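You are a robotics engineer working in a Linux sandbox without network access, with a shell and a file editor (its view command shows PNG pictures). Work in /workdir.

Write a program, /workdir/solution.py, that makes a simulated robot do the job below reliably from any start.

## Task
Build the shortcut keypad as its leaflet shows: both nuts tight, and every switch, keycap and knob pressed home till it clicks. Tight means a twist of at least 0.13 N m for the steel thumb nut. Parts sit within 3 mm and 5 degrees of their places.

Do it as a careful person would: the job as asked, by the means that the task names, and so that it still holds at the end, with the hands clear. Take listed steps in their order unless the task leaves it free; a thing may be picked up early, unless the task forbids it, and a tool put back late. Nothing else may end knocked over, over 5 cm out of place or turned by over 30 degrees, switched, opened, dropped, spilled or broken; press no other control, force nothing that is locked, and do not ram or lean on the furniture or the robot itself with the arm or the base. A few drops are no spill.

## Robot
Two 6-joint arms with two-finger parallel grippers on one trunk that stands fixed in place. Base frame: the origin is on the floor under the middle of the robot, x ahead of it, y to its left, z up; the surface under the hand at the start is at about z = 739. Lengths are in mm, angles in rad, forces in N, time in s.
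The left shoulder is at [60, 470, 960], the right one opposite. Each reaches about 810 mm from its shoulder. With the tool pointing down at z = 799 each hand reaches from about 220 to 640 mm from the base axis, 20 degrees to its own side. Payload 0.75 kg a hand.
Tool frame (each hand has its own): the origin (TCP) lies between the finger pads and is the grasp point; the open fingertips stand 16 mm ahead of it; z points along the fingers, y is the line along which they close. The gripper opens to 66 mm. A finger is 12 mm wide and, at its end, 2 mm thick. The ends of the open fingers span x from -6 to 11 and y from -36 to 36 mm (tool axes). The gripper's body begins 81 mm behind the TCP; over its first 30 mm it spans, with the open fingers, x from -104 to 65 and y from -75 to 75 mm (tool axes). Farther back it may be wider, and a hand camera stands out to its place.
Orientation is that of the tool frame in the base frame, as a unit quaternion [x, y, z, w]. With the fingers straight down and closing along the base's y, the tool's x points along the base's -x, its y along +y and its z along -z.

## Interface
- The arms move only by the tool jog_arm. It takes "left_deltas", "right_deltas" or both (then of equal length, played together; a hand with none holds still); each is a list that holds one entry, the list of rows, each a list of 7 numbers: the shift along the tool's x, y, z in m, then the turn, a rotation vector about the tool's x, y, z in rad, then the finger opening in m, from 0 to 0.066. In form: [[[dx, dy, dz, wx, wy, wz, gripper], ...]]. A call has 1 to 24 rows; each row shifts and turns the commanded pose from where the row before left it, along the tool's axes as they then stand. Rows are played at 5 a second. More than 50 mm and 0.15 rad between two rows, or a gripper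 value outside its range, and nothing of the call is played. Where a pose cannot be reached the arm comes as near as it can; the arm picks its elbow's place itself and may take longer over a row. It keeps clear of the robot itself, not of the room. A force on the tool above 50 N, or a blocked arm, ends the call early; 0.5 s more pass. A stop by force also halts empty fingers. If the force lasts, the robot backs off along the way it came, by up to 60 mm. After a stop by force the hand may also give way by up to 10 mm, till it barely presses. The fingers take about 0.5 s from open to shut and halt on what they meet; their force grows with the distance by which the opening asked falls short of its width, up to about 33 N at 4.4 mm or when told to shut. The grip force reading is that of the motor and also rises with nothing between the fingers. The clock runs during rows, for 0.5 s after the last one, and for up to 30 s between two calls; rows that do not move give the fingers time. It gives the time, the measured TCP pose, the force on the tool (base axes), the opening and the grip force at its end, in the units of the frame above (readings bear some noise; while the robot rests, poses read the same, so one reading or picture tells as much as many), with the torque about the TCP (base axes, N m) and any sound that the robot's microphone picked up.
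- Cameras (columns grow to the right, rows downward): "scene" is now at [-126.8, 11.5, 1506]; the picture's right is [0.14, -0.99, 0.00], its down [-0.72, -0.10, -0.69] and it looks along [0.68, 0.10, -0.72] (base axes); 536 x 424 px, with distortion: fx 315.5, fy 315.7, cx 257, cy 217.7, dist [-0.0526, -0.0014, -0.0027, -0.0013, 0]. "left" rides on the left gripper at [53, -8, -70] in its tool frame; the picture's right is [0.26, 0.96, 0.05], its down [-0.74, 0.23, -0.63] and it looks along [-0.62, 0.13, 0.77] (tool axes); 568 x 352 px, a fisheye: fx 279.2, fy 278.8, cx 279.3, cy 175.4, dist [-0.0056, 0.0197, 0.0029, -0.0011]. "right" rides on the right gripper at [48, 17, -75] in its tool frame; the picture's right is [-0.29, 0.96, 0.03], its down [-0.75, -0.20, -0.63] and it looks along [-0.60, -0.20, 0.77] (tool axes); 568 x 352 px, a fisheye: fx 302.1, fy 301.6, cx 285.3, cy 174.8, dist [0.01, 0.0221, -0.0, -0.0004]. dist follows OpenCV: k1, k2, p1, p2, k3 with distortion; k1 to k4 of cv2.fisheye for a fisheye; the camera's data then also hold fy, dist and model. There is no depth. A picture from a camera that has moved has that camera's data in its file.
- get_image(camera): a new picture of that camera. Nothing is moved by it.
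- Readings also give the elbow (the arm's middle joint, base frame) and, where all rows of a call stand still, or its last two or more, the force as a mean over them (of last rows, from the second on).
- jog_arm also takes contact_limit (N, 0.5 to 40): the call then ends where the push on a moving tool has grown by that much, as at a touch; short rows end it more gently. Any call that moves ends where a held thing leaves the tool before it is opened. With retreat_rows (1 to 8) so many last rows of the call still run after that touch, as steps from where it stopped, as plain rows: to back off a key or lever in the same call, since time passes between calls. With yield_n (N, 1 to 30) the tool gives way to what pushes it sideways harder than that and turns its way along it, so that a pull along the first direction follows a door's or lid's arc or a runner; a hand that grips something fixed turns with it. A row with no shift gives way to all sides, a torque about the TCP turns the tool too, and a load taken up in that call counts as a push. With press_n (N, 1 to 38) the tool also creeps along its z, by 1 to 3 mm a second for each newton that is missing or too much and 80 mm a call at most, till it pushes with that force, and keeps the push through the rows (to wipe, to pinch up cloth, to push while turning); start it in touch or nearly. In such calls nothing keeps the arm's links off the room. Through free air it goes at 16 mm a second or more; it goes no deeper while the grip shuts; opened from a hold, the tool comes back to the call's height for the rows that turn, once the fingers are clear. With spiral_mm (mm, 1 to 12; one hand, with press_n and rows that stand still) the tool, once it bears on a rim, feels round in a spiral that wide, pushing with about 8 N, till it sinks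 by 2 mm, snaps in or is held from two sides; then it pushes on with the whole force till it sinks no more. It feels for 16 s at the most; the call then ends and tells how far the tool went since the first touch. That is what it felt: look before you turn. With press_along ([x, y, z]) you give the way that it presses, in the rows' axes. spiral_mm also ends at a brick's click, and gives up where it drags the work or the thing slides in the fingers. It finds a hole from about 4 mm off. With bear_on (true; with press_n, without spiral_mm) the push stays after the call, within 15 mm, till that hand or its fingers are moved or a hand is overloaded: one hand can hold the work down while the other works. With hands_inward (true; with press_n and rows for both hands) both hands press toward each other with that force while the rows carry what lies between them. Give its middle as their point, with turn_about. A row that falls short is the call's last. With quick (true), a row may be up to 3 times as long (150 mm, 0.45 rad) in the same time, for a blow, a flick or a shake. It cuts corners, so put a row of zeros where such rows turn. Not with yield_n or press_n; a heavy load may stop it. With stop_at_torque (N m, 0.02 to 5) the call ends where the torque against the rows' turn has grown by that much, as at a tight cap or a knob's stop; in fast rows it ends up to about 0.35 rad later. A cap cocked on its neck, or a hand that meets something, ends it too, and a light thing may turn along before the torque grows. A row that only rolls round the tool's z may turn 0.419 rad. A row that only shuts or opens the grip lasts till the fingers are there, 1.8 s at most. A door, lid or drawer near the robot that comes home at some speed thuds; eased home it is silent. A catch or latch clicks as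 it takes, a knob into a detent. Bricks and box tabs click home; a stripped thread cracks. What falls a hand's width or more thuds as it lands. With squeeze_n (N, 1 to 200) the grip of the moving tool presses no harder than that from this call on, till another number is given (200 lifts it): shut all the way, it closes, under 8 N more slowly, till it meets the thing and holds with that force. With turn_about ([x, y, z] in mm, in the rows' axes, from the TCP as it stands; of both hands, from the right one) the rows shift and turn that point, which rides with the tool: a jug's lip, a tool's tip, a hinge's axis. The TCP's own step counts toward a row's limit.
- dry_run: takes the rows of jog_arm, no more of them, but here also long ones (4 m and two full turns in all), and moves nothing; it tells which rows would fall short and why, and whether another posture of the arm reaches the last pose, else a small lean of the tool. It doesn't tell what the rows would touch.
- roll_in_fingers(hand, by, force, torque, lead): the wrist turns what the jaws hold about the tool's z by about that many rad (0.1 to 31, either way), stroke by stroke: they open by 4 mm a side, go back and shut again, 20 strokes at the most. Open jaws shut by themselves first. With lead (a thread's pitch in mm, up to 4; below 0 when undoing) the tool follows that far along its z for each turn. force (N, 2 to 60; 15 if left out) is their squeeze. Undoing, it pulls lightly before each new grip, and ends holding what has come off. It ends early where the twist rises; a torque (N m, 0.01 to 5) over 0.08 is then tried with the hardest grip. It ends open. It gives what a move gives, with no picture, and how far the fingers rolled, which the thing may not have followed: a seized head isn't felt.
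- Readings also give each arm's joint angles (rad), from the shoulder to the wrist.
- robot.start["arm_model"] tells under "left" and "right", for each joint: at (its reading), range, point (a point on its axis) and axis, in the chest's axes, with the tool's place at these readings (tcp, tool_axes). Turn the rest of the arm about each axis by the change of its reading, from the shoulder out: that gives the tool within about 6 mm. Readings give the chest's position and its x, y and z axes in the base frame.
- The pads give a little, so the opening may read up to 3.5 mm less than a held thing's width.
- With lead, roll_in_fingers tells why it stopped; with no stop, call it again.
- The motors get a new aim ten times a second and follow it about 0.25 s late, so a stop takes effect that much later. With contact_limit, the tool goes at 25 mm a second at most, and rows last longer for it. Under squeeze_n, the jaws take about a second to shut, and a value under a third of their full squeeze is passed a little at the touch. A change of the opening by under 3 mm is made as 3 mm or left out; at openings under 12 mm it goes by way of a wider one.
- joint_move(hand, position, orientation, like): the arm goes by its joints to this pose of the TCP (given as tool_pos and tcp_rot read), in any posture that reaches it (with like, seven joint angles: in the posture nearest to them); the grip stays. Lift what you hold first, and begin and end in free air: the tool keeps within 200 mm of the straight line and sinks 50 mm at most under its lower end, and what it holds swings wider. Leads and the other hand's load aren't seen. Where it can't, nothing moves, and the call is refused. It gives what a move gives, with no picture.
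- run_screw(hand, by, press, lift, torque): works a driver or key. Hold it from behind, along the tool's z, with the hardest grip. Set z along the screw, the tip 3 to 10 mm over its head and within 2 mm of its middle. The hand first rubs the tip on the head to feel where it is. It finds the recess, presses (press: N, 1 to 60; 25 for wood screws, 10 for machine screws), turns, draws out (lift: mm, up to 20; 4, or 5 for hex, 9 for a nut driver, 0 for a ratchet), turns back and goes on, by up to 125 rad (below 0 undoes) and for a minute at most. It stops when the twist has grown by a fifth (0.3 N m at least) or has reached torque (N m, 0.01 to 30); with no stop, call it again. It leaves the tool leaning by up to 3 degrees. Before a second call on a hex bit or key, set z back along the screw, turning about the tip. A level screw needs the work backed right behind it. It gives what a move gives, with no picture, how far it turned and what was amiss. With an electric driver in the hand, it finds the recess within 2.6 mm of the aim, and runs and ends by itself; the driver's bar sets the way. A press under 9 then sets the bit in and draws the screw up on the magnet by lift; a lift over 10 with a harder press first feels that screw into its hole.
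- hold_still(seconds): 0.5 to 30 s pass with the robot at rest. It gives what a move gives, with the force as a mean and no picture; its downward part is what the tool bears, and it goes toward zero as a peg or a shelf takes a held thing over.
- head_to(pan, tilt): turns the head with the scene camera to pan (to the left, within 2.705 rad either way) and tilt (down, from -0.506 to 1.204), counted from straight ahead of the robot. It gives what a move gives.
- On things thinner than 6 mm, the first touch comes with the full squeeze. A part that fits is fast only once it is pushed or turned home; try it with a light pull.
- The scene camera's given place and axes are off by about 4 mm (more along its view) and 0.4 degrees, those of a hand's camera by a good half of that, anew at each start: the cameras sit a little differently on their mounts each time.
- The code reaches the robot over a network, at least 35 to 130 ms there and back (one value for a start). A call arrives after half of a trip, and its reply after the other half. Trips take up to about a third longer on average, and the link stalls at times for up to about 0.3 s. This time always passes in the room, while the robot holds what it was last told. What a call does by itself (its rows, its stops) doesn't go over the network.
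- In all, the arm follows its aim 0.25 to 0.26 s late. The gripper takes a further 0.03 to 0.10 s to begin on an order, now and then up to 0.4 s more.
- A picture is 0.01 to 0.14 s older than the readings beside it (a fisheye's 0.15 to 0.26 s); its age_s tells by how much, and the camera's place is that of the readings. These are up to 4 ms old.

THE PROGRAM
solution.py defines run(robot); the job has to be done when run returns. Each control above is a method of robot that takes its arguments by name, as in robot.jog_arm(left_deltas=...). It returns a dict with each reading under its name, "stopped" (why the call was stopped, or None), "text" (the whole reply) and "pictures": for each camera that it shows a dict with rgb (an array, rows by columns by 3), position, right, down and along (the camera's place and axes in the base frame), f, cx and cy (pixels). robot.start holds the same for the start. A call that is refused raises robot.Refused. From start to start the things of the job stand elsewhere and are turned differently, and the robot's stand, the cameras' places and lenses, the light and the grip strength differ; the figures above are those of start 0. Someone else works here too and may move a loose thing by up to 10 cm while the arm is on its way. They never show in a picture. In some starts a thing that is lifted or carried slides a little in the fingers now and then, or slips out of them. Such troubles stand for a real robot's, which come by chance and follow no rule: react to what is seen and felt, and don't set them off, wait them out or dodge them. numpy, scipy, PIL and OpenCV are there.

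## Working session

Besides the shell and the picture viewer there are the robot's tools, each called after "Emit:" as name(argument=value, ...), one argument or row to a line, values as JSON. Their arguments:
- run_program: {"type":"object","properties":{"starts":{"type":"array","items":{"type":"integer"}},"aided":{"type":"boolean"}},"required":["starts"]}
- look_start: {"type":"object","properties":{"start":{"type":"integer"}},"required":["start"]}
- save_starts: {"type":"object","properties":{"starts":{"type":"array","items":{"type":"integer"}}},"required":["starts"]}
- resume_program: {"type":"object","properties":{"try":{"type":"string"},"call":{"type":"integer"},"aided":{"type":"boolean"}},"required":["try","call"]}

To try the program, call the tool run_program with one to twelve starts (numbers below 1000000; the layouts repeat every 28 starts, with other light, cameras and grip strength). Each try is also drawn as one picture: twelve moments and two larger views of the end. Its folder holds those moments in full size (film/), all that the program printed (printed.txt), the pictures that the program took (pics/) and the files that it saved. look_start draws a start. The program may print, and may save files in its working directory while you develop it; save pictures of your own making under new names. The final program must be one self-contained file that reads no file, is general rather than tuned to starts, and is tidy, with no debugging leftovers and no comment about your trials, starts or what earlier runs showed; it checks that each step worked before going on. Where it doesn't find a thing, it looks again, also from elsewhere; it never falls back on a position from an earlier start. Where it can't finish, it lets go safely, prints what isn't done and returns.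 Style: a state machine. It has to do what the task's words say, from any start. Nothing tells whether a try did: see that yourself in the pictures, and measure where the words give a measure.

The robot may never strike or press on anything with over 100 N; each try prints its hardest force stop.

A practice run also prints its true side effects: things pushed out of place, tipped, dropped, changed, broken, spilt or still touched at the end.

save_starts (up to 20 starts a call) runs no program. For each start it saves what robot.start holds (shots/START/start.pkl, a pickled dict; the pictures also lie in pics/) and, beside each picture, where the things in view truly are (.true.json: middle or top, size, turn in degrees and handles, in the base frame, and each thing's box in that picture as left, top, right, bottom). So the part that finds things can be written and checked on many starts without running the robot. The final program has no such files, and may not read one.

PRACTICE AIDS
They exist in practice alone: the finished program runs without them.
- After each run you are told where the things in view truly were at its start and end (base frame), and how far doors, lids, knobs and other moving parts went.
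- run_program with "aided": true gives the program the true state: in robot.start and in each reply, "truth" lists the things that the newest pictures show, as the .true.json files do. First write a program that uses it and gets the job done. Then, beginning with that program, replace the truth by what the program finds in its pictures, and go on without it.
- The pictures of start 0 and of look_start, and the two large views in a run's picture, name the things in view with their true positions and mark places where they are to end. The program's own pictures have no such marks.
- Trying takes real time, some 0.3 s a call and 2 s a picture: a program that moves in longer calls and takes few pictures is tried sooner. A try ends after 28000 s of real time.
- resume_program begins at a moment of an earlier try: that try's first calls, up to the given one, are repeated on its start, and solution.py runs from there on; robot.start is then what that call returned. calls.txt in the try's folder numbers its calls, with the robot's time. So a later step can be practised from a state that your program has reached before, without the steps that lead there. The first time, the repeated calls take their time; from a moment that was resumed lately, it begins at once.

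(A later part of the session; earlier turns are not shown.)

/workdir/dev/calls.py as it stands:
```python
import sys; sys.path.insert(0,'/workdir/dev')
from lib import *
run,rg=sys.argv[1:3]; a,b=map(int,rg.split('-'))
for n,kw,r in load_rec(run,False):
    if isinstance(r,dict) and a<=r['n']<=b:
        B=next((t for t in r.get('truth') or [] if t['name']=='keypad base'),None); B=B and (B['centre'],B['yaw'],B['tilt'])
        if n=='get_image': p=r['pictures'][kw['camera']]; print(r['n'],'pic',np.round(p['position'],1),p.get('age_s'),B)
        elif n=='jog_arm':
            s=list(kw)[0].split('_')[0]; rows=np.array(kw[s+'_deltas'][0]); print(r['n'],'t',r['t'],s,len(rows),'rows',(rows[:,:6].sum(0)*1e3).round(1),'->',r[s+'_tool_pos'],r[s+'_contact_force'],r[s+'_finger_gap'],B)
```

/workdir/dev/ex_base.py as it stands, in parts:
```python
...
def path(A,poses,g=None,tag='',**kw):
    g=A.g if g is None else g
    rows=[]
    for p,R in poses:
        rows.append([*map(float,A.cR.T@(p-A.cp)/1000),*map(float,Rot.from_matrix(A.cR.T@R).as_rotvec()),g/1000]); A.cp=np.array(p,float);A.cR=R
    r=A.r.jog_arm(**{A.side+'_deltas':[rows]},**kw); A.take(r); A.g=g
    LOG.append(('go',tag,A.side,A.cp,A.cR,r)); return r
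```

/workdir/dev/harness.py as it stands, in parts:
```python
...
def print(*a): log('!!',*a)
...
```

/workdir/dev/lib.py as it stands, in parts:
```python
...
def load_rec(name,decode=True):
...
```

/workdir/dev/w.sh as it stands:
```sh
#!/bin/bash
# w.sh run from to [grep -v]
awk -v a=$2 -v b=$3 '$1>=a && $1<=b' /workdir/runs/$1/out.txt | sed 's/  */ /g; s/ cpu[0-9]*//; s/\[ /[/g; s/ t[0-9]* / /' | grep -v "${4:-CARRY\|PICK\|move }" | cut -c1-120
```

```bash
cd /workdir && bash dev/w.sh 067_start118 676 692 | cut -c1-150; cat runs/0[56]*/out.txt | grep -o 'heard: .*' | sort | uniq -c | sort -rn | head; grep -l 'heard.*pop' runs/*/out.txt; python dev/calls.py 067_start118 683-690 | cut -c1-200
```

```text
676 at [-4. 4. 21.5 -0.5 1. -0.3] | pink key 445 64 z22 yaw-91 tilt0
676 SEAT switch 1
678 at [-2.7 0.1 21.2 -1.5 0.7 -0.1] | pink key 444 68 z22 yaw-90 tilt1
680 at [0.2 -0.2 19.1 -1.5 0. 0. ] | pink key 441 68 z20 yaw-90 tilt2
680 ROCK switch 1
682 PRESS switch 1
683 press 8 [0.3 -0.3 16.5 -1.9 -0.1 -0. ] [2.4, -3.3, 9.7]
684 press 14 [0.4 -0.2 16.3 -2. 0. -0.1] [2.1, -3.4, 15.9]
685 >> heard: snap
685 press 20 [0.5 -0. 16. -2. 0. -0.1] [4.6, -4.9, 19.9]
686 press 1.0 [0.4 -0.1 16.2 -2. 0.2 -0.1] [-4.7, 6.1, 7.1]
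687 >> heard: pop
689 CHECK switch 1
689 sits [-0.1 -0.4 16.2 -1.5 1.7 -90.1] | pink key 441 68 z19 yaw-90 tilt0
689 FIND switch 2
    606 heard: snap
      5 heard: pop
      1 heard: thud, thud | stopped in row 4 (left hand): the held thing left the tool; the commanded pose is now the measured one
      1 heard: thud | stopped in row 21 (left hand): the held thing left the tool; the commanded pose is now the measured one
      1 heard: thud | stopped in row 13 (left hand): the held thing left the tool; the commanded pose is now the measured one
      1 heard: thud
runs/056_start62/out.txt
runs/056_start84/out.txt
runs/059_start91/out.txt
runs/067_start118/out.txt
runs/067_start120/out.txt
683 t 1108.8 left 3 rows [ -5.2  -2.6   7.4  17.5 -11.2   3.6] -> [434.0, 61.5, 779.6] [2.4, -3.3, 9.7] 13.8 ([456.0, -2.0, 752.0], -90.0, 0)
684 t 1110.0 left 3 rows [ -3.7  -2.6   7.9  12.6 -12.8   0.8] -> [433.9, 61.4, 779.4] [2.1, -3.4, 15.9] 13.8 ([456.0, -2.0, 752.0], -90.0, 0)
685 t 1111.2 left 3 rows [ -3.6  -2.6   8.   14.8 -10.6   3.1] -> [433.8, 61.2, 779.1] [4.6, -4.9, 19.9] 14.0 ([456.0, -2.0, 752.0], -90.0, 0)
686 t 1112.5 left 4 rows [ 11.1   8.3 -24.8 -39.9  40.8  -2.7] -> [433.8, 61.3, 779.3] [-4.7, 6.1, 7.1] 14.0 ([456.0, -2.0, 752.0], -90.0, 0)
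687 t 1113.5 left 2 rows [0. 0. 0. 0. 0. 0.] -> [433.8, 61.5, 779.4] [-5.4, 5.7, 7.5] 14.7 ([456.0, -2.0, 752.0], -90.0, 0)
688 t 1115.4 left 1 rows [0. 0. 0. 0. 0. 0.] -> [433.8, 61.9, 780.0] [-1.7, 2.6, 0.2] 20.7 ([456.0, -2.0, 752.0], -90.0, 0)
689 t 1117.2 left 6 rows [ 14.7   6.8 -64.9 -41.5  40.2  -2.7] -> [433.8, 62.4, 814.3] [-1.8, 0.9, -6.0] 20.7 ([456.0, -2.0, 752.0], -90.0, 0)
690 t 1120.7 left 13 rows [  -10.1  -122.3   -14.8   -88.6  -264.7 -1260.6] -> [360.4, 163.0, 825.6] [7.6, -7.8, -3.1] 65.8 ([456.0, -2.0, 752.0], -90.0, 0)
```

```bash
cd /workdir && for r in 056_start62 056_start84 059_start91 067_start120; do echo == $r; grep -B4 -A7 'heard.*pop' runs/$r/out.txt | cut -c1-120 | sed 's/  */ /g'; done; python - <<'E'
import sys; sys.path.insert(0,'dev')
from lib import *
for n,kw,r in load_rec('067_start118',False):
    if isinstance(r,dict) and r['n']==687: print(r['text'][:1500])
E
```

```text
== 056_start62
974 t1599 press 8 [-0.5 0.6 17.5 -0.1 0.4 0.2] [10.3, -10.2, 12.5]
975 t1600 press 14 [-0.3 0.8 17. 0. 0.7 0.3] [-3.3, 4.4, 16.5]
976 t1601 >> heard: snap
976 t1601 press 20 [-0.5 0.5 16.5 -0. 1. 0.3] [7.8, -8.4, 20.2]
977 t1603 >> heard: pop
977 t1603 press 1.0 [-0.4 0.4 16.9 0.2 1.2 0.5] [-1.6, 3.0, 9.9]
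980 t1608 CHECK switch 7 cpu156
980 t1608 sits [ 0.4 -0.4 16.9 1.9 -0.3 -179.5] | white key 442 -74 z19 yaw178 tilt0
980 t1608 FIND keycap 1 cpu156
987 t1621 inspect keycap 0.71 tip0.0 [271.2 -68.4 0.5] col1 0.59
987 t1621 PLAN left direct lean 0.10 at [271. -72. 756.] hind 0.15
987 t1621 PICK keycap 1 cpu160
== 056_start84
955 t1614 press 14 [-0.1 -0.3 17.1 -0.1 -0.7 0.3] [4.9, -7.3, 12.2]
956 t1616 press 20 [-0. -0.4 16.9 -0.1 -0.7 0.4] [2.2, -3.5, 17.8]
957 t1617 >> heard: snap
957 t1617 press 26 [-0.1 -0.2 16.4 -0. -0.7 0.4] [10.8, -12.9, 28.5]
958 t1618 >> heard: pop
958 t1618 press 1.0 [-0. -0.7 17.1 -0.2 -0.7 0.4] [-6.9, 8.5, 5.1]
961 t1622 CHECK switch 4 cpu157
961 t1622 sits [-0. -0.7 17.1 -0.2 -0.7 0.4] | red key s 398 -7 z18 yaw-90 tilt0
961 t1622 FIND switch 5 cpu157
967 t1632 inspect switch 0.78 tip0.0 [435.1 311.8 -0.1] col5 0.33
967 t1632 PLAN left direct lean -0.20 at [430. 312. 761.] hind 0.00
967 t1632 PICK switch 5 cpu161
== 059_start91
795 t1270 press 14 [-0.2 0.3 16.2 0.6 -0.3 0.2] [-4.2, 4.6, 15.1]
796 t1271 press 20 [-0.1 0.3 16.3 0.5 -0.1 0.2] [0.5, -0.8, 18.8]
797 t1273 >> heard: snap
797 t1273 press 26 [ 0. 0.3 16.2 0.6 -0.2 0.1] [4.9, -8.4, 23.5]
798 t1274 >> heard: pop
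798 t1274 press 1.0 [-0.2 0.3 16. 0.7 -0.1 0. ] [-3.6, 5.3, 6.4]
801 t1278 CHECK switch 7 cpu126
801 t1278 sits [ 0.2 -0.3 16. -0.1 -1. -180. ] | white key 388 -72 z17 yaw-178 tilt0
801 t1278 FIND keycap 1 cpu126
808 t1291 inspect keycap 0.96 tip0.0 [ 399.9 -273.7 0.4] col1 -0.24
808 t1291 PLAN right via [338. 15.] lean 0.10 at [ 401. -271. 759.] hind 0.00
808 t1291 PICK keycap 1 cpu129
== 067_start120
1029 t1692 PRESS switch 6 cpu214
1030 t1693 press 8 [ 0.3 -0.6 16.8 -0.7 -0. 0.2] [1.2, -0.3, 12.5]
1031 t1694 >> heard: snap
1031 t1694 press 14 [ 0.2 -0.6 16.7 -0.7 0. 0.3] [-2.4, 2.1, 15.5]
1032 t1696 >> heard: pop
1032 t1696 press 1.0 [ 0.3 -0.7 17. -0.7 0. 0.3] [-6.1, 8.7, 6.6]
1034 t1698 >> heard: snap
1035 t1700 CHECK switch 6 cpu214
1035 t1700 sits [ 0.3 -0.7 17. -0.7 0. 0.3] | red key s 370 -23 z18 yaw176 tilt0
1035 t1700 FIND switch 7 cpu214
1041 t1711 inspect switch 0.86 tip0.0 [574.4 393.9 1.3] col7 0.01
1041 t1711 PLAN left direct lean -0.20 at [577. 398. 755.] hind 0.00
t: 1113.5
left_tool_pos: [433.8, 61.5, 779.4]
left_tcp_rot: [0.998, -0.01, 0.057, -0.007]
left_contact_force: [-5.4, 5.7, 7.5]
left_mean force: [-4.92, 6.04, 7.08]
left_torque: [-0.26, -0.12, -0.04]
left_finger_gap: 14.7
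left_gripper_force: 2.8
left_joint angles: [0.864, 0.88, 0.0, 1.133, -0.11, 1.068, -2.248]
left_elbow: [234.8, 265.1, 1106.1]
right_tool_pos: [328.9, -440.0, 899.6]
right_tcp_rot: [0.031, 0.999, -0.008, 0.015]
right_contact_force: [8.6, 1.0, -2.6]
right_mean force: [7.94, 1.69, -2.48]
right_torque: [0.1, -0.21, 0.0]
right_finger_gap: 66.0
right_gripper_force: 0.0
right_joint angles: [0.127, -0.147, 0.0, 2.304, -0.026, 0.956, 0.204]
right_elbow: [74.9, -468.1, 1265.2]
left joints allow a turn about the tool's z of: [0.698, -5.236]
chest position: [-0.1, -0.1, 960.0]
chest axes: [[1.0, 0.0, 0.0001], [0.0, 1.0, 0.0], [-0.0001, 0.0, 1.0]]
head pan, tilt: [0.002, 0.899]
heard: pop
```

```bash
cd /workdir && cat src/g_cell.py && sed -n 1,22p src/a_geometry.py && cat dev/ed.py && diff -rq src tmp/src_067
```

```text
# ---------------------------------------------------------------- the robot at its bench

class Cell:
    """The robot, what it knows of its workplace, and how it gets about there."""

    CRUISE = 72.0      # the fingertips' height over the bench on their way
    NUDGE = np.array([0.5, 0.5, 0.0, 0.0, 0.0, 0.005])          # what a touch may do to the keypad
    SLIP = np.array([0.3, 0.3, 0.3, 0.015, 0.015, 0.012])       # and to a thing in the fingers

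    def __init__(self, robot):
        self.robot = robot
        self.estimate = Estimate()
        self.arms = [Arm(robot, side, self.estimate) for side in ("left", "right")]
        self.arms[1].partner, self.arms[0].partner = self.arms
        self.room = Room()
        self.keypad = Thing(base_shape(), pose(), self.estimate, np.ones(6))
        self.boards = {kind: Thing(kind.shape, pose(), self.estimate, np.ones(6)) for kind in BOARDS}
        self.part = Thing(None, pose(), self.estimate, np.ones(6))
        self.palettes, self.sightings, self.surveys = {}, [], 0
        self.blocked = []       # poses that a hand could not get down to
        self.misses = []        # places where a hand found nothing to take

    # getting about

    def nearest_arm(self, point):
        return min(self.arms, key=lambda arm: norm(point - arm.chain.shoulder))

    def blocked_near(self, tool):
        return sum(norm(pose_vector(inverse(other) @ tool) / [15, 15, 15, 0.5, 0.5, 0.5]) < 1 for other in self.blocked)

    def cruising(self, arm, tool):
        return arm.chain.pulled_in(raised(tool, max(0.0, self.room.bench + self.CRUISE - apply(tool, PINCH)[2])))

    def hull(self, arm):
        """Points on the outside of a hand and of the board that it holds, in the tool's frame."""
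        return np.vstack([hand_points(WIDE)] + [self.outline(board.frame, 0) for board in self.boards.values() if board.holder is arm])

    def go(self, arm, target, **options):
        """Goes up, across and down, by way of the open middle of the bench where the straight way is too tight."""
        start, end, hull = self.cruising(arm, arm.tool), self.cruising(arm, target), self.hull(arm)
        routes = [[end]]
        for lane in ((320, 440), (375, 385)):
            out, back = (arm.chain.pulled_in(shifted(tool, [np.clip(tool[0, 3], *lane) - tool[0, 3], 0, 0])) for tool in (start, end))
            routes += [[out, end], [back, end], [out, back, end]]

        def along(route):
            return [tool for leg in zip([start] + route, route) for tool in arm.chain.between(*leg, 25)]

        route = min(routes, key=lambda route: sum(1 + self.room.intrusion(apply(tool, hull), 25) ** 2 for tool in along(route)[:-1]))
        for board in self.boards.values():
            if board.holder is arm:     # it is kept level
                route = [pose(rot(swing_between((tool @ board.frame)[:3, 2], UP)) @ tool[:3, :3], tool[:3, 3]) for tool in along(route)]
        arm.move(start, *route, target, **options)

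    def park(self, arm):
        home = pose(hand(0.0), [320, arm.chain.sign * 440, 900])
        if norm(arm.tool[:3, 3] - home[:3, 3]) > 60:
            self.go(arm, home, step=40) if self.room.bench else arm.move(home, step=40)

    def travel(self, arm, target, **options):
        self.park(arm.partner)
        self.go(arm, target, **options)

    # looking

    def look(self, arm):
        picture = self.robot.get_image(camera=arm.side)["pictures"][arm.side]
        arm.note_picture(picture)
        view = View(picture, arm)
        for sections in (FINGERTIP, FINGER_SHANK, FINGER_ROOT):
            for points in np.split(finger_pair(arm.gap, sections).points, 2):
                view.cover(apply(inverse(arm.mount), points))
        return view

    def view_of(self, point, distance, turn=0.0, lean=-0.1, slant=0.3, arm=None):
        """Looks at a point through the clear part of the picture, with the hand about as turned and leant as asked."""
        options, hull = [], hand_points(WIDE)
        arm = arm or self.nearest_arm(point)
        eye, bearing = arm.mount[:3, 3], heading(point - arm.chain.shoulder)
        for yaw, more, farther in itertools.product(spaced(2.0, 0.4), np.arange(-0.4, 0.9, 0.08), (0.0, 0.4, 0.8)):
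            ray = unit(np.array([-np.tan(slant + farther / 2), eye[1] / (eye[2] - PINCH[2]), 1]))
            tool = placed(hand(bearing + turn + yaw, lean + more), eye + distance * (1 + farther) * ray, point)
            strain = arm.chain.strain(tool)
            if strain < np.inf:
                cost = 0.3 * strain + abs(more) + 0.2 * abs(yaw) + 2 * farther + self.room.intrusion(apply(tool, hull), 25) / 10
                tool = self.cruising(arm, tool)
                options.append((cost + 2 * self.room.hides(point, apply(tool, eye)), tool))
        if not options:
            raise Trouble("a place is too far off to look at")
        self.travel(arm, cheapest(options)[1], opening=WIDE, step=35)
        return self.look(arm)

    def look_from_above(self):
        """The head's picture, and the rough poses of the big things in it. The keypad is known by its top board."""
        for arm in self.arms:
            self.park(arm)
        self.robot.head_to(pan=0.0, tilt=0.9)
        picture = self.robot.get_image(camera="scene")["pictures"]["scene"]
        circuit_board, base, plate = find_boards(picture)
        return picture, dict(zip([self.keypad] + [self.boards.get(kind, self.keypad) for kind in BOARDS], (base, circuit_board, plate)))

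    def get_bearings(self):
        """Finds the big things, and with their help the errors of the arms."""
        picture, frames = self.look_from_above()
        for thing, frame in frames.items():
            tilt = 1e-4 if thing is self.keypad else 0.05
            thing.relocate(frame, [12, 10, 10, tilt, tilt, 0.05])
        self.room.bench = BENCH
        self.room.note_leaflet(*find_leaflet(picture, BENCH))
        for arm in self.arms:
            self.calibrate(arm)
        self.room.note_leaflet(*find_leaflet(picture, self.room.bench))

    def calibrate(self, arm):
        """Looks at a board and at the base with the wrist bent many ways, which shows the errors of the joints."""
        board = min(self.boards.values(), key=lambda thing: norm(thing.pose[:3, 3] - arm.chain.shoulder))
        poses = ((board, 0, 0, 0), (board, 0.9, 0, 0.4), (board, 2.2, 0.3, 0), (board, 1.2, -0.3, 0), (board, -1.2, 0, -0.4),
                 (board, -2.3, 0.1, 0.3), (self.keypad, -0.7, 0.2, 0), (self.keypad, 0.7, 0.3, 0))
        views = []
        for thing, roll, lean, side in poses:
            point = thing.pose[:3, 3]
            turn = rot_z(heading(point - arm.chain.shoulder)) @ rot([side, -lean, 0]) @ hand(roll)
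            tool = self.cruising(arm, placed(turn, [-30, 0, 120], point))
            while self.room.intrusion(apply(tool, hand_points(WIDE)), 35) > 0 and tool[0, 3] > 400:
                tool = shifted(tool, [-10, 0, 0])
            if arm.chain.strain(shifted(tool, -10 * unit(arm.chain.to_wrist(tool)))) < np.inf:
                self.travel(arm, tool, step=35)
                views.append(self.look(arm))
                self.track_big_things(views[-1])
        self.find_fingertips(View({**views[-1].lens, "rgb": np.mean([view.lens["rgb"] for view in views], 0)}, arm))

    def find_fingertips(self, view):
        """Sees where the fingertips are, in the mean of a hand's pictures: there nothing else has edges."""
        tips = finger_pair(view.arm.gap, FINGERTIP).outline_from(view.arm.mount[:3, 3], FINGERTIP[0][0] + 0.5)
        if not Thing(tips, pose(), self.estimate, [0.15, 0.15, 0.3, 0.002, 0.002, 0.002], view.arm, False).track(view):
            raise Trouble("a camera does not show its fingertips")

    def track_big_things(self, view):
        for thing in sorted((self.keypad, *self.boards.values()), key=lambda thing: norm(thing.in_camera(view)[:3, 3])):
            if norm(thing.in_camera(view)[:3, 3]) < 380:
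                if thing.lead < 0.8:
                    thing.face_likelier_way(view)
                thing.track(view)
        self.room.bench = self.keypad.frame[2, 3] - FEET

    def read_leaflet(self, arm):
        """Reads the keys' colours off the leaflet."""
        room = self.room
        for bearing in (0.0, -0.3 * arm.chain.sign, 0.2 * arm.chain.sign):
            guess = room.leaflet @ pose(position=DRAWING_PLACE * room.leaflet_width)
            front = apply(guess, 15 * UP)
            view = self.view_of(front, 220, bearing - heading(front - arm.chain.shoulder), 0.2, 0.75, arm)
            _, (fit,) = follow([view], drawing_shape(), guess, DRAWING_SCALE * room.leaflet_width, 80, spaced(0.06, 0.03),
                               [5, 5, 15, 0.03, 0.03, 0.03], sizes=1 + spaced(0.12, 0.03))
            palette = Palette(view, fit.pose)
            if fit.support > 0.45 and fit.in_view > 0.9 and palette.distinct:
                self.palettes[arm] = palette
                return view
        raise Trouble("the leaflet can't be read")

    def survey(self, thorough):
        """Looks the bench over for parts, each time from other places; if thorough, also for tipped ones and on the keypad."""
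        room, views, number = self.room, [], self.surveys
        aside, turn = ([0, 0], [25, 50], [-25, -50])[number % 3], (0.0, 0.8, -0.8, 1.6)[number % 4]
        self.surveys += 1
        for row, y in enumerate((-360, -180, 0, 180, 360)):
            for x in (250, 350, 450, 550, 660)[::(-1) ** row]:
                views.append(self.view_of(np.array([x + aside[0], y + aside[1], room.bench]), 240, turn))
                self.track_big_things(views[-1])
            if row % 2 and views[-1].arm not in self.palettes:
                views.append(self.read_leaflet(views[-1].arm))
        if number == 0:
            room.place_leaflet(views)
            room.place_modem(views)
        spots = [np.r_[spot, room.bench] for spot in room.map(views)]
        spots = [spot for spot in spots if self.is_open(spot)]
        if thorough and not self.boards:
            spots += [self.keypad.at(x, y, PLATE_TOP)[:3, 3] for x in spaced(96, 24) for y in spaced(20, 20)]
        found = [self.sighting(views, spot, thorough) for spot in spots]
        found += [self.sighting(views, room.beside(part.position), True) for part in found if thorough and part.best.score > 0.55]
        earlier, self.sightings = [sighting for sighting in self.sightings if sighting.doubt < 1.05], []
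        for sighting in sorted(found + earlier, key=lambda sighting: sighting.doubt + 0.7 * (sighting in earlier)):
            if sighting.doubt < 1.6 and not any(other.is_at(sighting.position) for other in self.sightings):
                self.sightings.append(sighting)

    def sighting(self, views, spot, any_lie, closely=False):
        ball = np.vstack([circle(30, 0, corners=6), circle(30, 18, corners=6)]) + spot

        def worth(view):
            camera = view.camera
            clear = view.share_shown(inverse(camera), ball) * (1, 0.8, 0.1)[self.room.hides(spot, camera[:3, 3])]
            return (clear + 0.01) ** 4 * (camera[2, 3] - spot[2]) / norm(camera[:3, 3] - spot) ** 2

        views = sorted(views, key=worth, reverse=True)[:3]
        views = [view for view in views if worth(view) > 0.01 * worth(views[0])]
        return Sighting(views, [worth(view) ** 2 for view in views], spot, self.estimate.scale, self.palettes, any_lie, closely)

    def covers(self, thing, spots):
        """Whether the keypad or a board lies under or over the spot, or over any of several."""
        return (np.abs(apply(inverse(thing.pose), spots)[..., :2]) < self.estimate.scale * np.array([112, 28])).all(-1).any()

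    def is_open(self, spot):
        """Whether a loose part can lie there in the open."""
        covered = any(self.covers(thing, spot) for thing in (self.keypad, *self.boards.values()))
        near = norm(spot - self.nearest_arm(spot).chain.shoulder) < 790 and abs(spot[1]) < 520
        return near and not covered and self.room.intrusion(spot[None] + 9 * UP, -10) == 0

    def inspect(self, position):
        """Takes a close look at what lies there, from above and from two sides."""
        lowest, highest = (SWITCH.home, KEYCAP.rim) if self.covers(self.keypad, position) else (0, 3)
        spot = np.r_[position[:2], np.clip(position[2], self.room.bench + lowest, self.room.bench + highest)]
        views = [self.view_of(spot + 8 * UP, 160, turn, lean) for turn, lean in ((-1.1, 0.25), (0.0, -0.2), (1.1, 0.25))]
        sighting = self.sighting(views, spot, True, True)
        self.forget(position)
        self.forget(sighting.position)
        self.sightings.append(sighting)
        return sighting

    def forget(self, position):
        self.sightings = [sighting for sighting in self.sightings if not sighting.is_at(position)]

    def finds(self, thing):
        """Looks for the keypad or a board again: someone may have moved it, or it may have slipped and lean on something."""
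        last, doubt, tilts = thing.pose, np.array([35, 35, 0.3, 1e-4, 1e-4, 0.3]), [0]
        places, height = [last], last[2, 3]
        if thing is not self.keypad:
            doubt, tilts, height = doubt + [0, 0, 12, 0.12, 0.06, 0], spaced(0.25, 0.25), self.room.bench + 12
        for attempt, turn in enumerate((0.0, 0.8, -0.8, 0.4)):
            if attempt == 3:
                places = turned(self.look_from_above()[1][thing], 2)
            guesses = [level([*place[:2, 3], height], yaw_of(place)) @ pose(rot([tilt, 0, 0])) for place in places for tilt in tilts]
            view = self.view_of(guesses[0][:3, 3], 260, turn)
            if attempt == 0 and thing.watch(view, self.NUDGE):
                return True
            if thing.seek(view, guesses, doubt):
                thing.watch(self.view_of(thing.pose[:3, 3], 220, turn + 0.7), self.NUDGE)
                return True
        thing.relocate(last, self.NUDGE + 1e-4)
        return False

    def locate(self, thing):
        if not self.finds(thing):
            raise Trouble("a big part is not to be found")

    def purple_share(self, view):
        """How much of the keypad's top has the circuit board's colour, or None if too little of it is in view."""
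        image, clear = view.flatten(self.keypad.in_camera(view) @ pose(position=PLATE.home * UP), (26, 6), 4)
        return np.average(purpleness(image) > 0.3, weights=clear) if clear.sum() > 25 else None

    def look_at_work(self, arm, held=None, keypad=True):
        """Sees how the held thing sits in the fingers, and where the keypad is."""
        view = self.look(arm)
        if held is self.part and held.last_seen:
            held.watch_for_slip(view, self.SLIP)
        elif held:
            held.watch(view, self.SLIP, support=0.4, in_view=0.15)
        if held:
            view.cover(apply(held.in_camera(view), held.shape.points))
        if keypad and not self.keypad.watch(view, self.NUDGE, support=0.4, in_view=0.03):
            raise Trouble("the keypad is not where it was")
        return view

    def outline(self, frame, margin, height=0.0):
        return apply(frame, oblong(236 * self.estimate.scale + 2 * margin, 68 * self.estimate.scale + 2 * margin, height))


"""Builds the shortcut keypad from its leaflet with two soft arms and their cameras.

Lengths are in mm, angles in rad, poses are 4 x 4 matrices in the base frame.
"""
import enum
import itertools

import cv2
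import numpy as np
from scipy.linalg import block_diag
from scipy.optimize import differential_evolution, linear_sum_assignment
from scipy.spatial.transform import Rotation

# ---------------------------------------------------------------- geometry

UP = np.array([0.0, 0.0, 1.0])
TOOL_DOWN = np.diag([-1.0, 1.0, -1.0])


def rot(vector):
    return cv2.Rodrigues(np.asarray(vector, float))[0]

def sub(p,*pairs):
    import glob
    p=glob.glob('/workdir/src/'+p+'*')[0] if '/' not in p else p
    s=open(p).read()
    for a,b in zip(pairs[::2],pairs[1::2]):
        assert a in s,(p,a); s=s.replace(a,b)
    open(p,'w').write(s)
def block(p,start,end,new):
    import glob
    p=glob.glob('/workdir/src/'+p+'*')[0]
    s=open(p).read(); a=s.index(start); b=s.index(end,a+1); open(p,'w').write(s[:a]+new+s[b:])
Files src/f_world.py and tmp/src_067/f_world.py differ
```

```bash
cd /workdir && cat src/e_vision.py && sed -n 60,142p src/d_parts.py
```

```text
# ---------------------------------------------------------------- vision

class View:
    """A picture, with the pose of its camera and the pixels that the hand leaves clear."""

    def __init__(self, picture, arm=None):
        self.lens, self.arm = picture, arm
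        self.image = cv2.GaussianBlur(picture["rgb"].astype(np.float32), (0, 0), 0.7)
        self.clear = np.ones(self.image.shape[:2], np.uint8)
        if arm:
            self.joints = arm.joints
            self.clear = cv2.circle(0 * self.clear, (round(picture["cx"]), round(picture["cy"])),
                                    round(1.08 * picture["f"]), 1, -1)

    @property
    def camera(self):
        return self.arm.true_forward(self.joints)[0] @ self.arm.mount if self.arm else camera_pose(self.lens)

    def pixels(self, points):
        """Where points in the camera's frame show."""
        lens, k = self.lens, self.lens["dist"]
        x, y, z = np.moveaxis(points, -1, 0)
        if lens["model"] == "fisheye":
            radius = np.hypot(x, y) + 1e-12
            angle = np.minimum(np.arctan2(radius, z), 1.7)
            gain = angle * np.polyval([*k[3::-1], 1], angle ** 2) / radius
            u, v = x * gain, y * gain
        else:
            x, y = x / z, y / z
            r2 = x * x + y * y
            gain = np.polyval([k[4], k[1], k[0], 1], r2)
            u = x * gain + 2 * k[2] * x * y + k[3] * (r2 + 2 * x * x)
            v = y * gain + 2 * k[3] * x * y + k[2] * (r2 + 2 * y * y)
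        return np.stack([lens["f"] * u + lens["cx"], lens["fy"] * v + lens["cy"]], -1)

    def colours(self, pixels):
        return cv2.remap(self.image, pixels.astype(np.float32), None, cv2.INTER_LINEAR)

    def shows(self, pixels):
        return cv2.remap(self.clear, pixels.astype(np.float32), None, cv2.INTER_NEAREST)

    def share_shown(self, frame, points):
        return self.shows(self.pixels(apply(frame, points))[None]).mean()

    def cover(self, points, margin=2):
        """Marks what lies behind the convex hull of points in the camera's frame as hidden."""
        hull = cv2.convexHull(self.pixels(points).round().astype(np.int32))
        cv2.fillConvexPoly(self.clear, hull, 0)
        cv2.polylines(self.clear, [hull], True, 0, 2 * margin - 1)

    def flatten(self, plane, half, cell):
        """The picture, and what of it is clear, laid on the xy plane of a pose in the camera's frame."""
        y, x = np.mgrid[-half[1]:half[1] + 1, -half[0]:half[0] + 1] * cell
        pixels = self.pixels(apply(plane, np.stack([x, y, 0 * x], -1)))
        return self.colours(pixels), self.shows(pixels)


def gradient_products(image):
    dx, dy = cv2.Sobel(image, -1, 1, 0) / 8, cv2.Sobel(image, -1, 0, 1) / 8
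    return (np.einsum("ijk,ijk->ij", a, b) for a, b in ((dx, dx), (dy, dy), (dx, dy)))


def edge_directions(image, clear, faint=5.0):
    """At each pixel the doubled angle of the colour gradient, as a vector that is 1 long on a plain edge."""
    xx, yy, xy = gradient_products(image)
    weight = cv2.erode(clear, np.ones((3, 3))) / (xx + yy + faint ** 2)
    return cv2.GaussianBlur(np.dstack([xx - yy, 2 * xy]) * weight[..., None], (0, 0), 0.8)


def edge_template(shape, eye, height, cell):
    """A shape's visible edges as they fall on the level plane at that height: their cells and doubled angles."""
    points, tangents = shape.seen_from(eye)
    flat, onward = ((eye + (p - eye) * (height - eye[2]) / (p[:, 2:] - eye[2]))[:, :2] for p in (points, points + tangents))
    angle = 2 * heading((onward - flat).T)
    return np.round(flat / cell).astype(int), -np.stack([np.cos(angle), np.sin(angle)], 1)


def search(view, shape, guess, radius, cell, yaws, sizes=(1.0,)):
    """The pose near the guess, both in the camera's frame, at which the shape's edges match best, and the score."""
    eye, height = inverse(guess)[:3, 3], np.median(shape.points[:, 2])
    if abs(unit(eye - height * UP)[2]) < 0.3:       # the shape's own level is seen nearly edge on
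        facing = pose(rot(swing_between(UP, unit(eye))))
        score, found = search(view, shape.moved(inverse(facing)), guess @ facing, radius, cell, [0], sizes)
        return score, found @ inverse(facing)
    changes = [level((eye[2] - height) * (1 - 1 / size) * unit(eye) / unit(eye)[2], yaw) for size in sizes for yaw in yaws]
    templates = [edge_template(shape.moved(change), eye, height, cell) for change in changes]
    half = np.max([np.abs(cells).max(0, initial=1) for cells, _ in templates], 0)
    steps = (np.divide(radius, cell) + 1).astype(int)
    directions = edge_directions(*view.flatten(guess @ pose(position=UP * height), half + steps, cell))
    best = (-1.0, guess)
    for change, (cells, angles) in zip(changes, templates):
        template = np.zeros((*(2 * half[::-1] + 1), 2), np.float32)
        np.add.at(template, tuple((cells + half).T[::-1]), angles / len(cells))
        _, score, _, place = cv2.minMaxLoc(cv2.matchTemplate(directions, template, cv2.TM_CCORR))
        if score > best[0]:
            best = (score, guess @ shifted(change, np.r_[np.subtract(place, steps) * cell, 0]))
    return best


def nearest_edges(view, pixels, along, reach):
    """For each pixel the best edge across its line: the shift to it, how plain it is, and whether all is in view."""
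    across = along[:, ::-1] * [1, -1]
    shifts = np.arange(-reach - 1, reach + 1.01, 0.5)
    line = pixels[:, None] + shifts[:, None] * across[:, None]
    profile = sum(view.colours(line + side * along[:, None]) for side in (-1, 0, 1)) / 3
    slope, shifts = norm(profile[:, 2:] - profile[:, :-2]), shifts[2:-2]
    before, here, after = slope[:, :-2], slope[:, 1:-1], slope[:, 2:]
    merit = ((here >= before) & (here > after)) * np.sqrt(here) * np.exp(-0.6 * (shifts / reach) ** 2)
    best = (np.arange(len(pixels)), merit.argmax(1))
    fraction = 0.25 * (before - after)[best] / np.minimum((before - 2 * here + after)[best], -1e-6)
    plain = (merit[best] > 0) * here[best] ** 2 / (here[best] ** 2 + 6.0 ** 2)
    return across, shifts[best[1]] + fraction * (plain > 0), plain, view.shows(line).min(1) > 0


class Fit:
    """A shape's pose in the camera's frame, drawn onto the picture's edges against a prior."""

    STEPS = np.array([0.01, 0.01, 0.01, 1e-4, 1e-4, 1e-4])

    def __init__(self, view, shape, start, prior, covariance, reaches=(5, 3, 2, 2)):
        stiffness = np.linalg.inv(covariance)
        self.change, self.covariance = pose_vector(inverse(prior) @ start), covariance
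        self.pose, self.support, self.in_view = start, 0.0, 0.0
        for reach in reaches:
            points, tangents = shape.seen_from(inverse(self.pose)[:3, 3])
            pixels = view.pixels(apply(self.pose, points))
            along = unit(view.pixels(apply(self.pose, points + 0.2 * tangents)) - pixels)
            across, shifts, plain, shown = nearest_edges(view, pixels, along, reach)
            self.in_view = shown.mean()
            if shown.sum() < 10:
                self.support = 0.0
                return
            worth = plain * shown * min(1.0, 40 / shown.sum()) / 0.5 ** 2

            def misses(step):
                moved = view.pixels(apply(prior @ small_pose(self.change + step), points))
                return ((moved - pixels) * across).sum(1) - shifts

            for _ in range(3):
                miss, jacobian = derivative(misses, self.STEPS)
                weighted = jacobian.T * worth / (1 + (miss / (0.3 * reach)) ** 2) ** 2
                self.covariance = np.linalg.inv(weighted @ jacobian + stiffness)
                self.change = self.change - self.covariance @ (weighted @ miss + stiffness @ self.change)
            self.pose = prior @ small_pose(self.change)
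        self.points, self.hits = points[shown], (plain * np.exp(-0.5 * (misses(0) / 0.7) ** 2))[shown]
        self.support = self.hits.mean()


def unexplained(view, shape, frame, spot):
    """The share of the contrast round a spot that a shape's shaded faces leave unexplained, all in the camera's frame."""
    window, cell, half = pose(rot(swing_between(UP, unit(spot))), spot), 0.55, 30
    image, clear = view.flatten(window, (half, half), cell)
    y, x = np.mgrid[-half:half + 1, -half:half + 1] * cell
    beyond = apply(inverse(frame), 1.5 * apply(window, np.dstack([x, y, 0 * x]))).reshape(-1, 3)
    hits, normals, shares = map(np.array, zip(*shape.crossings(beyond, inverse(frame)[:3, 3], 0.0)))
    foremost = hits & (hits * shares == (hits * shares).max(0))
    shading = np.dstack([hits, normals, np.abs(normals).max(-1) > 0.999]) * foremost[..., None]
    shading = cv2.GaussianBlur(np.hstack(shading).reshape(*x.shape, -1), (0, 0), norm(spot) / view.lens["f"] / cell)
    covered = shading[..., ::5].sum(-1)
    ground = np.dstack([1 + 0 * x, x / half, y / half, cv2.GaussianBlur(covered, (0, 0), 5)]) * (1 - covered[..., None])
    used = (clear > 0) & (np.hypot(x, y) < half * cell)
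    if used.sum() < 500:
        return 1.0
    terms, colours = np.dstack([shading, ground])[used], np.sqrt(image[used])
    weights = np.linalg.solve(terms.T @ terms + 1e-3 * np.eye(terms.shape[1]), terms.T @ colours)
    return ((colours - terms @ weights).var(0).sum() + 0.01) / (colours.var(0).sum() + 0.01)


def follow(views, shape, frame, scale, radius, yaws, doubt, noise=1.3, sizes=(1.0,)):
    """Finds a shape in the first picture and refines its pose in the others. Gives the pose and each picture's fit."""
    covariance, fits = np.diag(np.square(doubt)), []
    for view in views:
        expected = resized(inverse(view.camera) @ frame, 1 / scale)
        cell = max(0.6, norm(expected[:3, 3]) / view.lens["f"], norm(shape.points).max() / 120)
        start = search(view, shape, expected, radius, cell, yaws, sizes)[1]
        fit = Fit(view, shape, start, expected if fits else start, covariance, (3, 2, 2))
        if fit.support > 0.3 or not fits:
            frame, covariance = view.camera @ resized(fit.pose, scale), fit.covariance + np.diag([noise ** 2] * 3 + [0] * 3)
        radius, yaws, sizes = 4 * noise, [0], [1]
        fits.append(fit)
    return frame, fits


def triangulated(frame, views, fits, point, scale):
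    """The pose, shifted to where the lines of sight to a point of the shape cross. Its apparent size counts for little."""
    firmness, pull = 1e-9 * np.eye(3), 1e-9 * apply(frame, point * scale)
    for view, fit in zip(views, fits):
        camera = view.camera
        sight = camera[:3, :3] @ apply(fit.pose, point) * scale
        weight = (fit.support ** 2 / norm(sight) * 100) ** 2 * (np.eye(3) - 0.99 * np.outer(unit(sight), unit(sight)))
        firmness, pull = firmness + weight, pull + weight @ (camera[:3, 3] + sight)
    return placed(frame[:3, :3], point * scale, np.linalg.solve(firmness, pull))


        self.shape = kind.shape.moved(self.pose)
        on_side = 0 < tip < 3
        self.symmetry = 1 if on_side else kind.symmetry
        if self.stands:
            self.holds = kind.holds + [hold @ pose(rot_z(np.pi)) for hold in kind.holds if on_side]
        else:
            self.holds = turned(inverse(self.pose) @ pose(position=0.3 * (high - low) * UP), 1 + on_side)
        yaws = [0] if self.symmetry == ROUND else np.arange(0, 2 * np.pi / self.symmetry - 0.01, np.pi / 16)
        self.yaw_ranges = np.array_split(yaws, 1 + on_side * (1 + 2 * self.stands))

    def righted(self):
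        """The poses in which the part can be put down, if possible nearer to upright, each with its cost."""
        rest = [lie for lie in self.kind.lies if lie.tip <= max(0, self.tip - 0.7)][-1]
        tilts = [0] if self.stands or self.kind in COLOURED else spaced(0.4, 0.2)
        return [(2 * abs(tilt), raised(rest.pose @ pose(rot([0, tilt, 0])), 8 * abs(tilt))) for tilt in tilts] + [(2, self.pose)]


class Kind:
    """A kind of part. Rim and home are its heights over the bench where it first meets its seat, and when it is fitted."""

    def __init__(self, name, shape, width, holds, symmetry, places, rim, home, tips=()):
        self.name, self.shape, self.width, self.holds, self.symmetry = name, shape, width, holds, symmetry
        self.places, self.rim, self.home = places, rim, home
        self.height = shape.points[:, 2].max()
        self.lies = [Lie(self, tip) for tip in (0, *tips)]


def holds(height, places=((0, 0),), turns=1):
    return [hold for at in places for hold in turned(pose(position=[*at, height]), turns)]


ROUND = 12
CIRCUIT_BOARD = Kind("circuit board", circuit_board_shape(), 10.8, holds(2.9, SHAFTS, 4), 1, [(0, 0)], 29.7, 18.0)
PLATE = Kind("switch plate", plate_shape(), 58.1, holds(-0.5, [(0, 0), (-30, 0), (30, 0)], 2), 1, [(0, 0)], 29.7, 19.6)
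NUT = Kind("thumb nut", nut_shape(), 15.0, holds(3.0), ROUND, STUDS, 29.7, PLATE_TOP, [1.57])
SWITCH = Kind("switch", switch_shape(), 15.0, holds(4.0) + holds(9.3), 4, KEYS, 21.2, 17.1, [0.63, 1.36, 1.8, 2.335, np.pi])
SWITCH_FOOT = solid(square(14, 2), square(16, 8))       # it is black, and can hide the colour
KEYCAP = Kind("keycap", keycap_shape(), 18.0, holds(3.0), 4, KEYS, 35.0, 31.1, [0.7, 1.58, 1.87, np.pi])
KNOB = Kind("knob", knob_shape(), 16.6, holds(7.0), ROUND, SHAFTS, 38.5, 26.8, [1.6, np.pi])
BOARDS, SMALL_PARTS = (CIRCUIT_BOARD, PLATE), (NUT, SWITCH, KEYCAP, KNOB)
PUSH_FITS, COLOURED = (SWITCH, KEYCAP, KNOB), (SWITCH, KEYCAP)


def finger_pair(gap, sections):
    """Two mirrored solids over cross sections (z, x from, x to, y from, y to), y counted from the pad."""
    return union(*(solid(*(oblong(x1 - x0, y1 - y0, z, (x0 + x1) / 2, side * (gap + y0 + y1) / 2)
                           for z, x0, x1, y0, y1 in sections), step=1.5) for side in (-1, 1)))


FINGERTIP = ((-14, -11.4, 14.8, 2.7, 14.3), (15.7, -1.1, 8.8, 0, 1.6))
FINGER_SHANK = ((-62, -28, 25, 6, 36), (-14, -11.4, 14.8, 2.7, 14.3))
FINGER_ROOT = ((-75, -30, 21, 12, 42), (-46, -20, 21, 12, 40), (-34, -15, 18, 12, 33))


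def hand_points(opening):
    """Points on the outside of a hand, in the tool's frame."""
    fingers = [finger_pair(opening, sections).points[::every] for sections, every in ((FINGERTIP, 2), (FINGER_SHANK, 8))]
    front = [mark(outline, 11).points for outline in (oblong(56, 150, -68), oblong(14, 58, -66, 59), oblong(24, 44, -100, -92))]
    back = [oblong(56, 150, -100), oblong(14, 58, -95, 59), oblong(24, 44, -140, -92), square(70, -235)]
    return np.vstack(fingers + front + back)


MODEM_SIZE, MODEM_PLACE = np.array([87.0, 100.0, 60.0]), (415, 45, 0)      # the place is rough, counted from the leaflet
LEAFLET_SLOPE, LEAFLET_FOOT = 1.065, 3.0
LEAFLET_HEIGHT, LEAFLET_DEPTH = 0.71, 0.44         # as the next two, in widths of the leaflet
DRAWING_PLACE, DRAWING_SCALE = np.array([0.3167, 0.105, 0.0]), 0.001247


def leaflet_shape(width):
    """The sheet and its darker pictures, about the middle of its lower edge."""
    slanted = np.array([[-0.146, 0.005, 0], [0.126, -0.054, 0], [0.146, -0.003, 0], [-0.119, 0.054, 0]])
    outlines = (oblong(1, LEAFLET_HEIGHT, 0, y=LEAFLET_HEIGHT / 2), slanted + [-0.321, 0.515, 0],
                slanted * [1, 1.12, 1] + [-0.002, 0.117, 0], slanted * [0.94, 0.82, 1] + [-0.002, 0.543, 0],
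                oblong(235.6, 67.6, 0) * DRAWING_SCALE + DRAWING_PLACE)
    return union(*(mark(outline * width, 8) for outline in outlines))


def drawing_shape():
    """The leaflet's drawing of the keypad from above."""
    return union(mark(oblong(235.6, 67.6, 0), 5), *(mark(square(16.5, 0, *at), 5) for at in KEYS),
                 *(mark(circle(17, 0, *at), 5) for at in SHAFTS))
```

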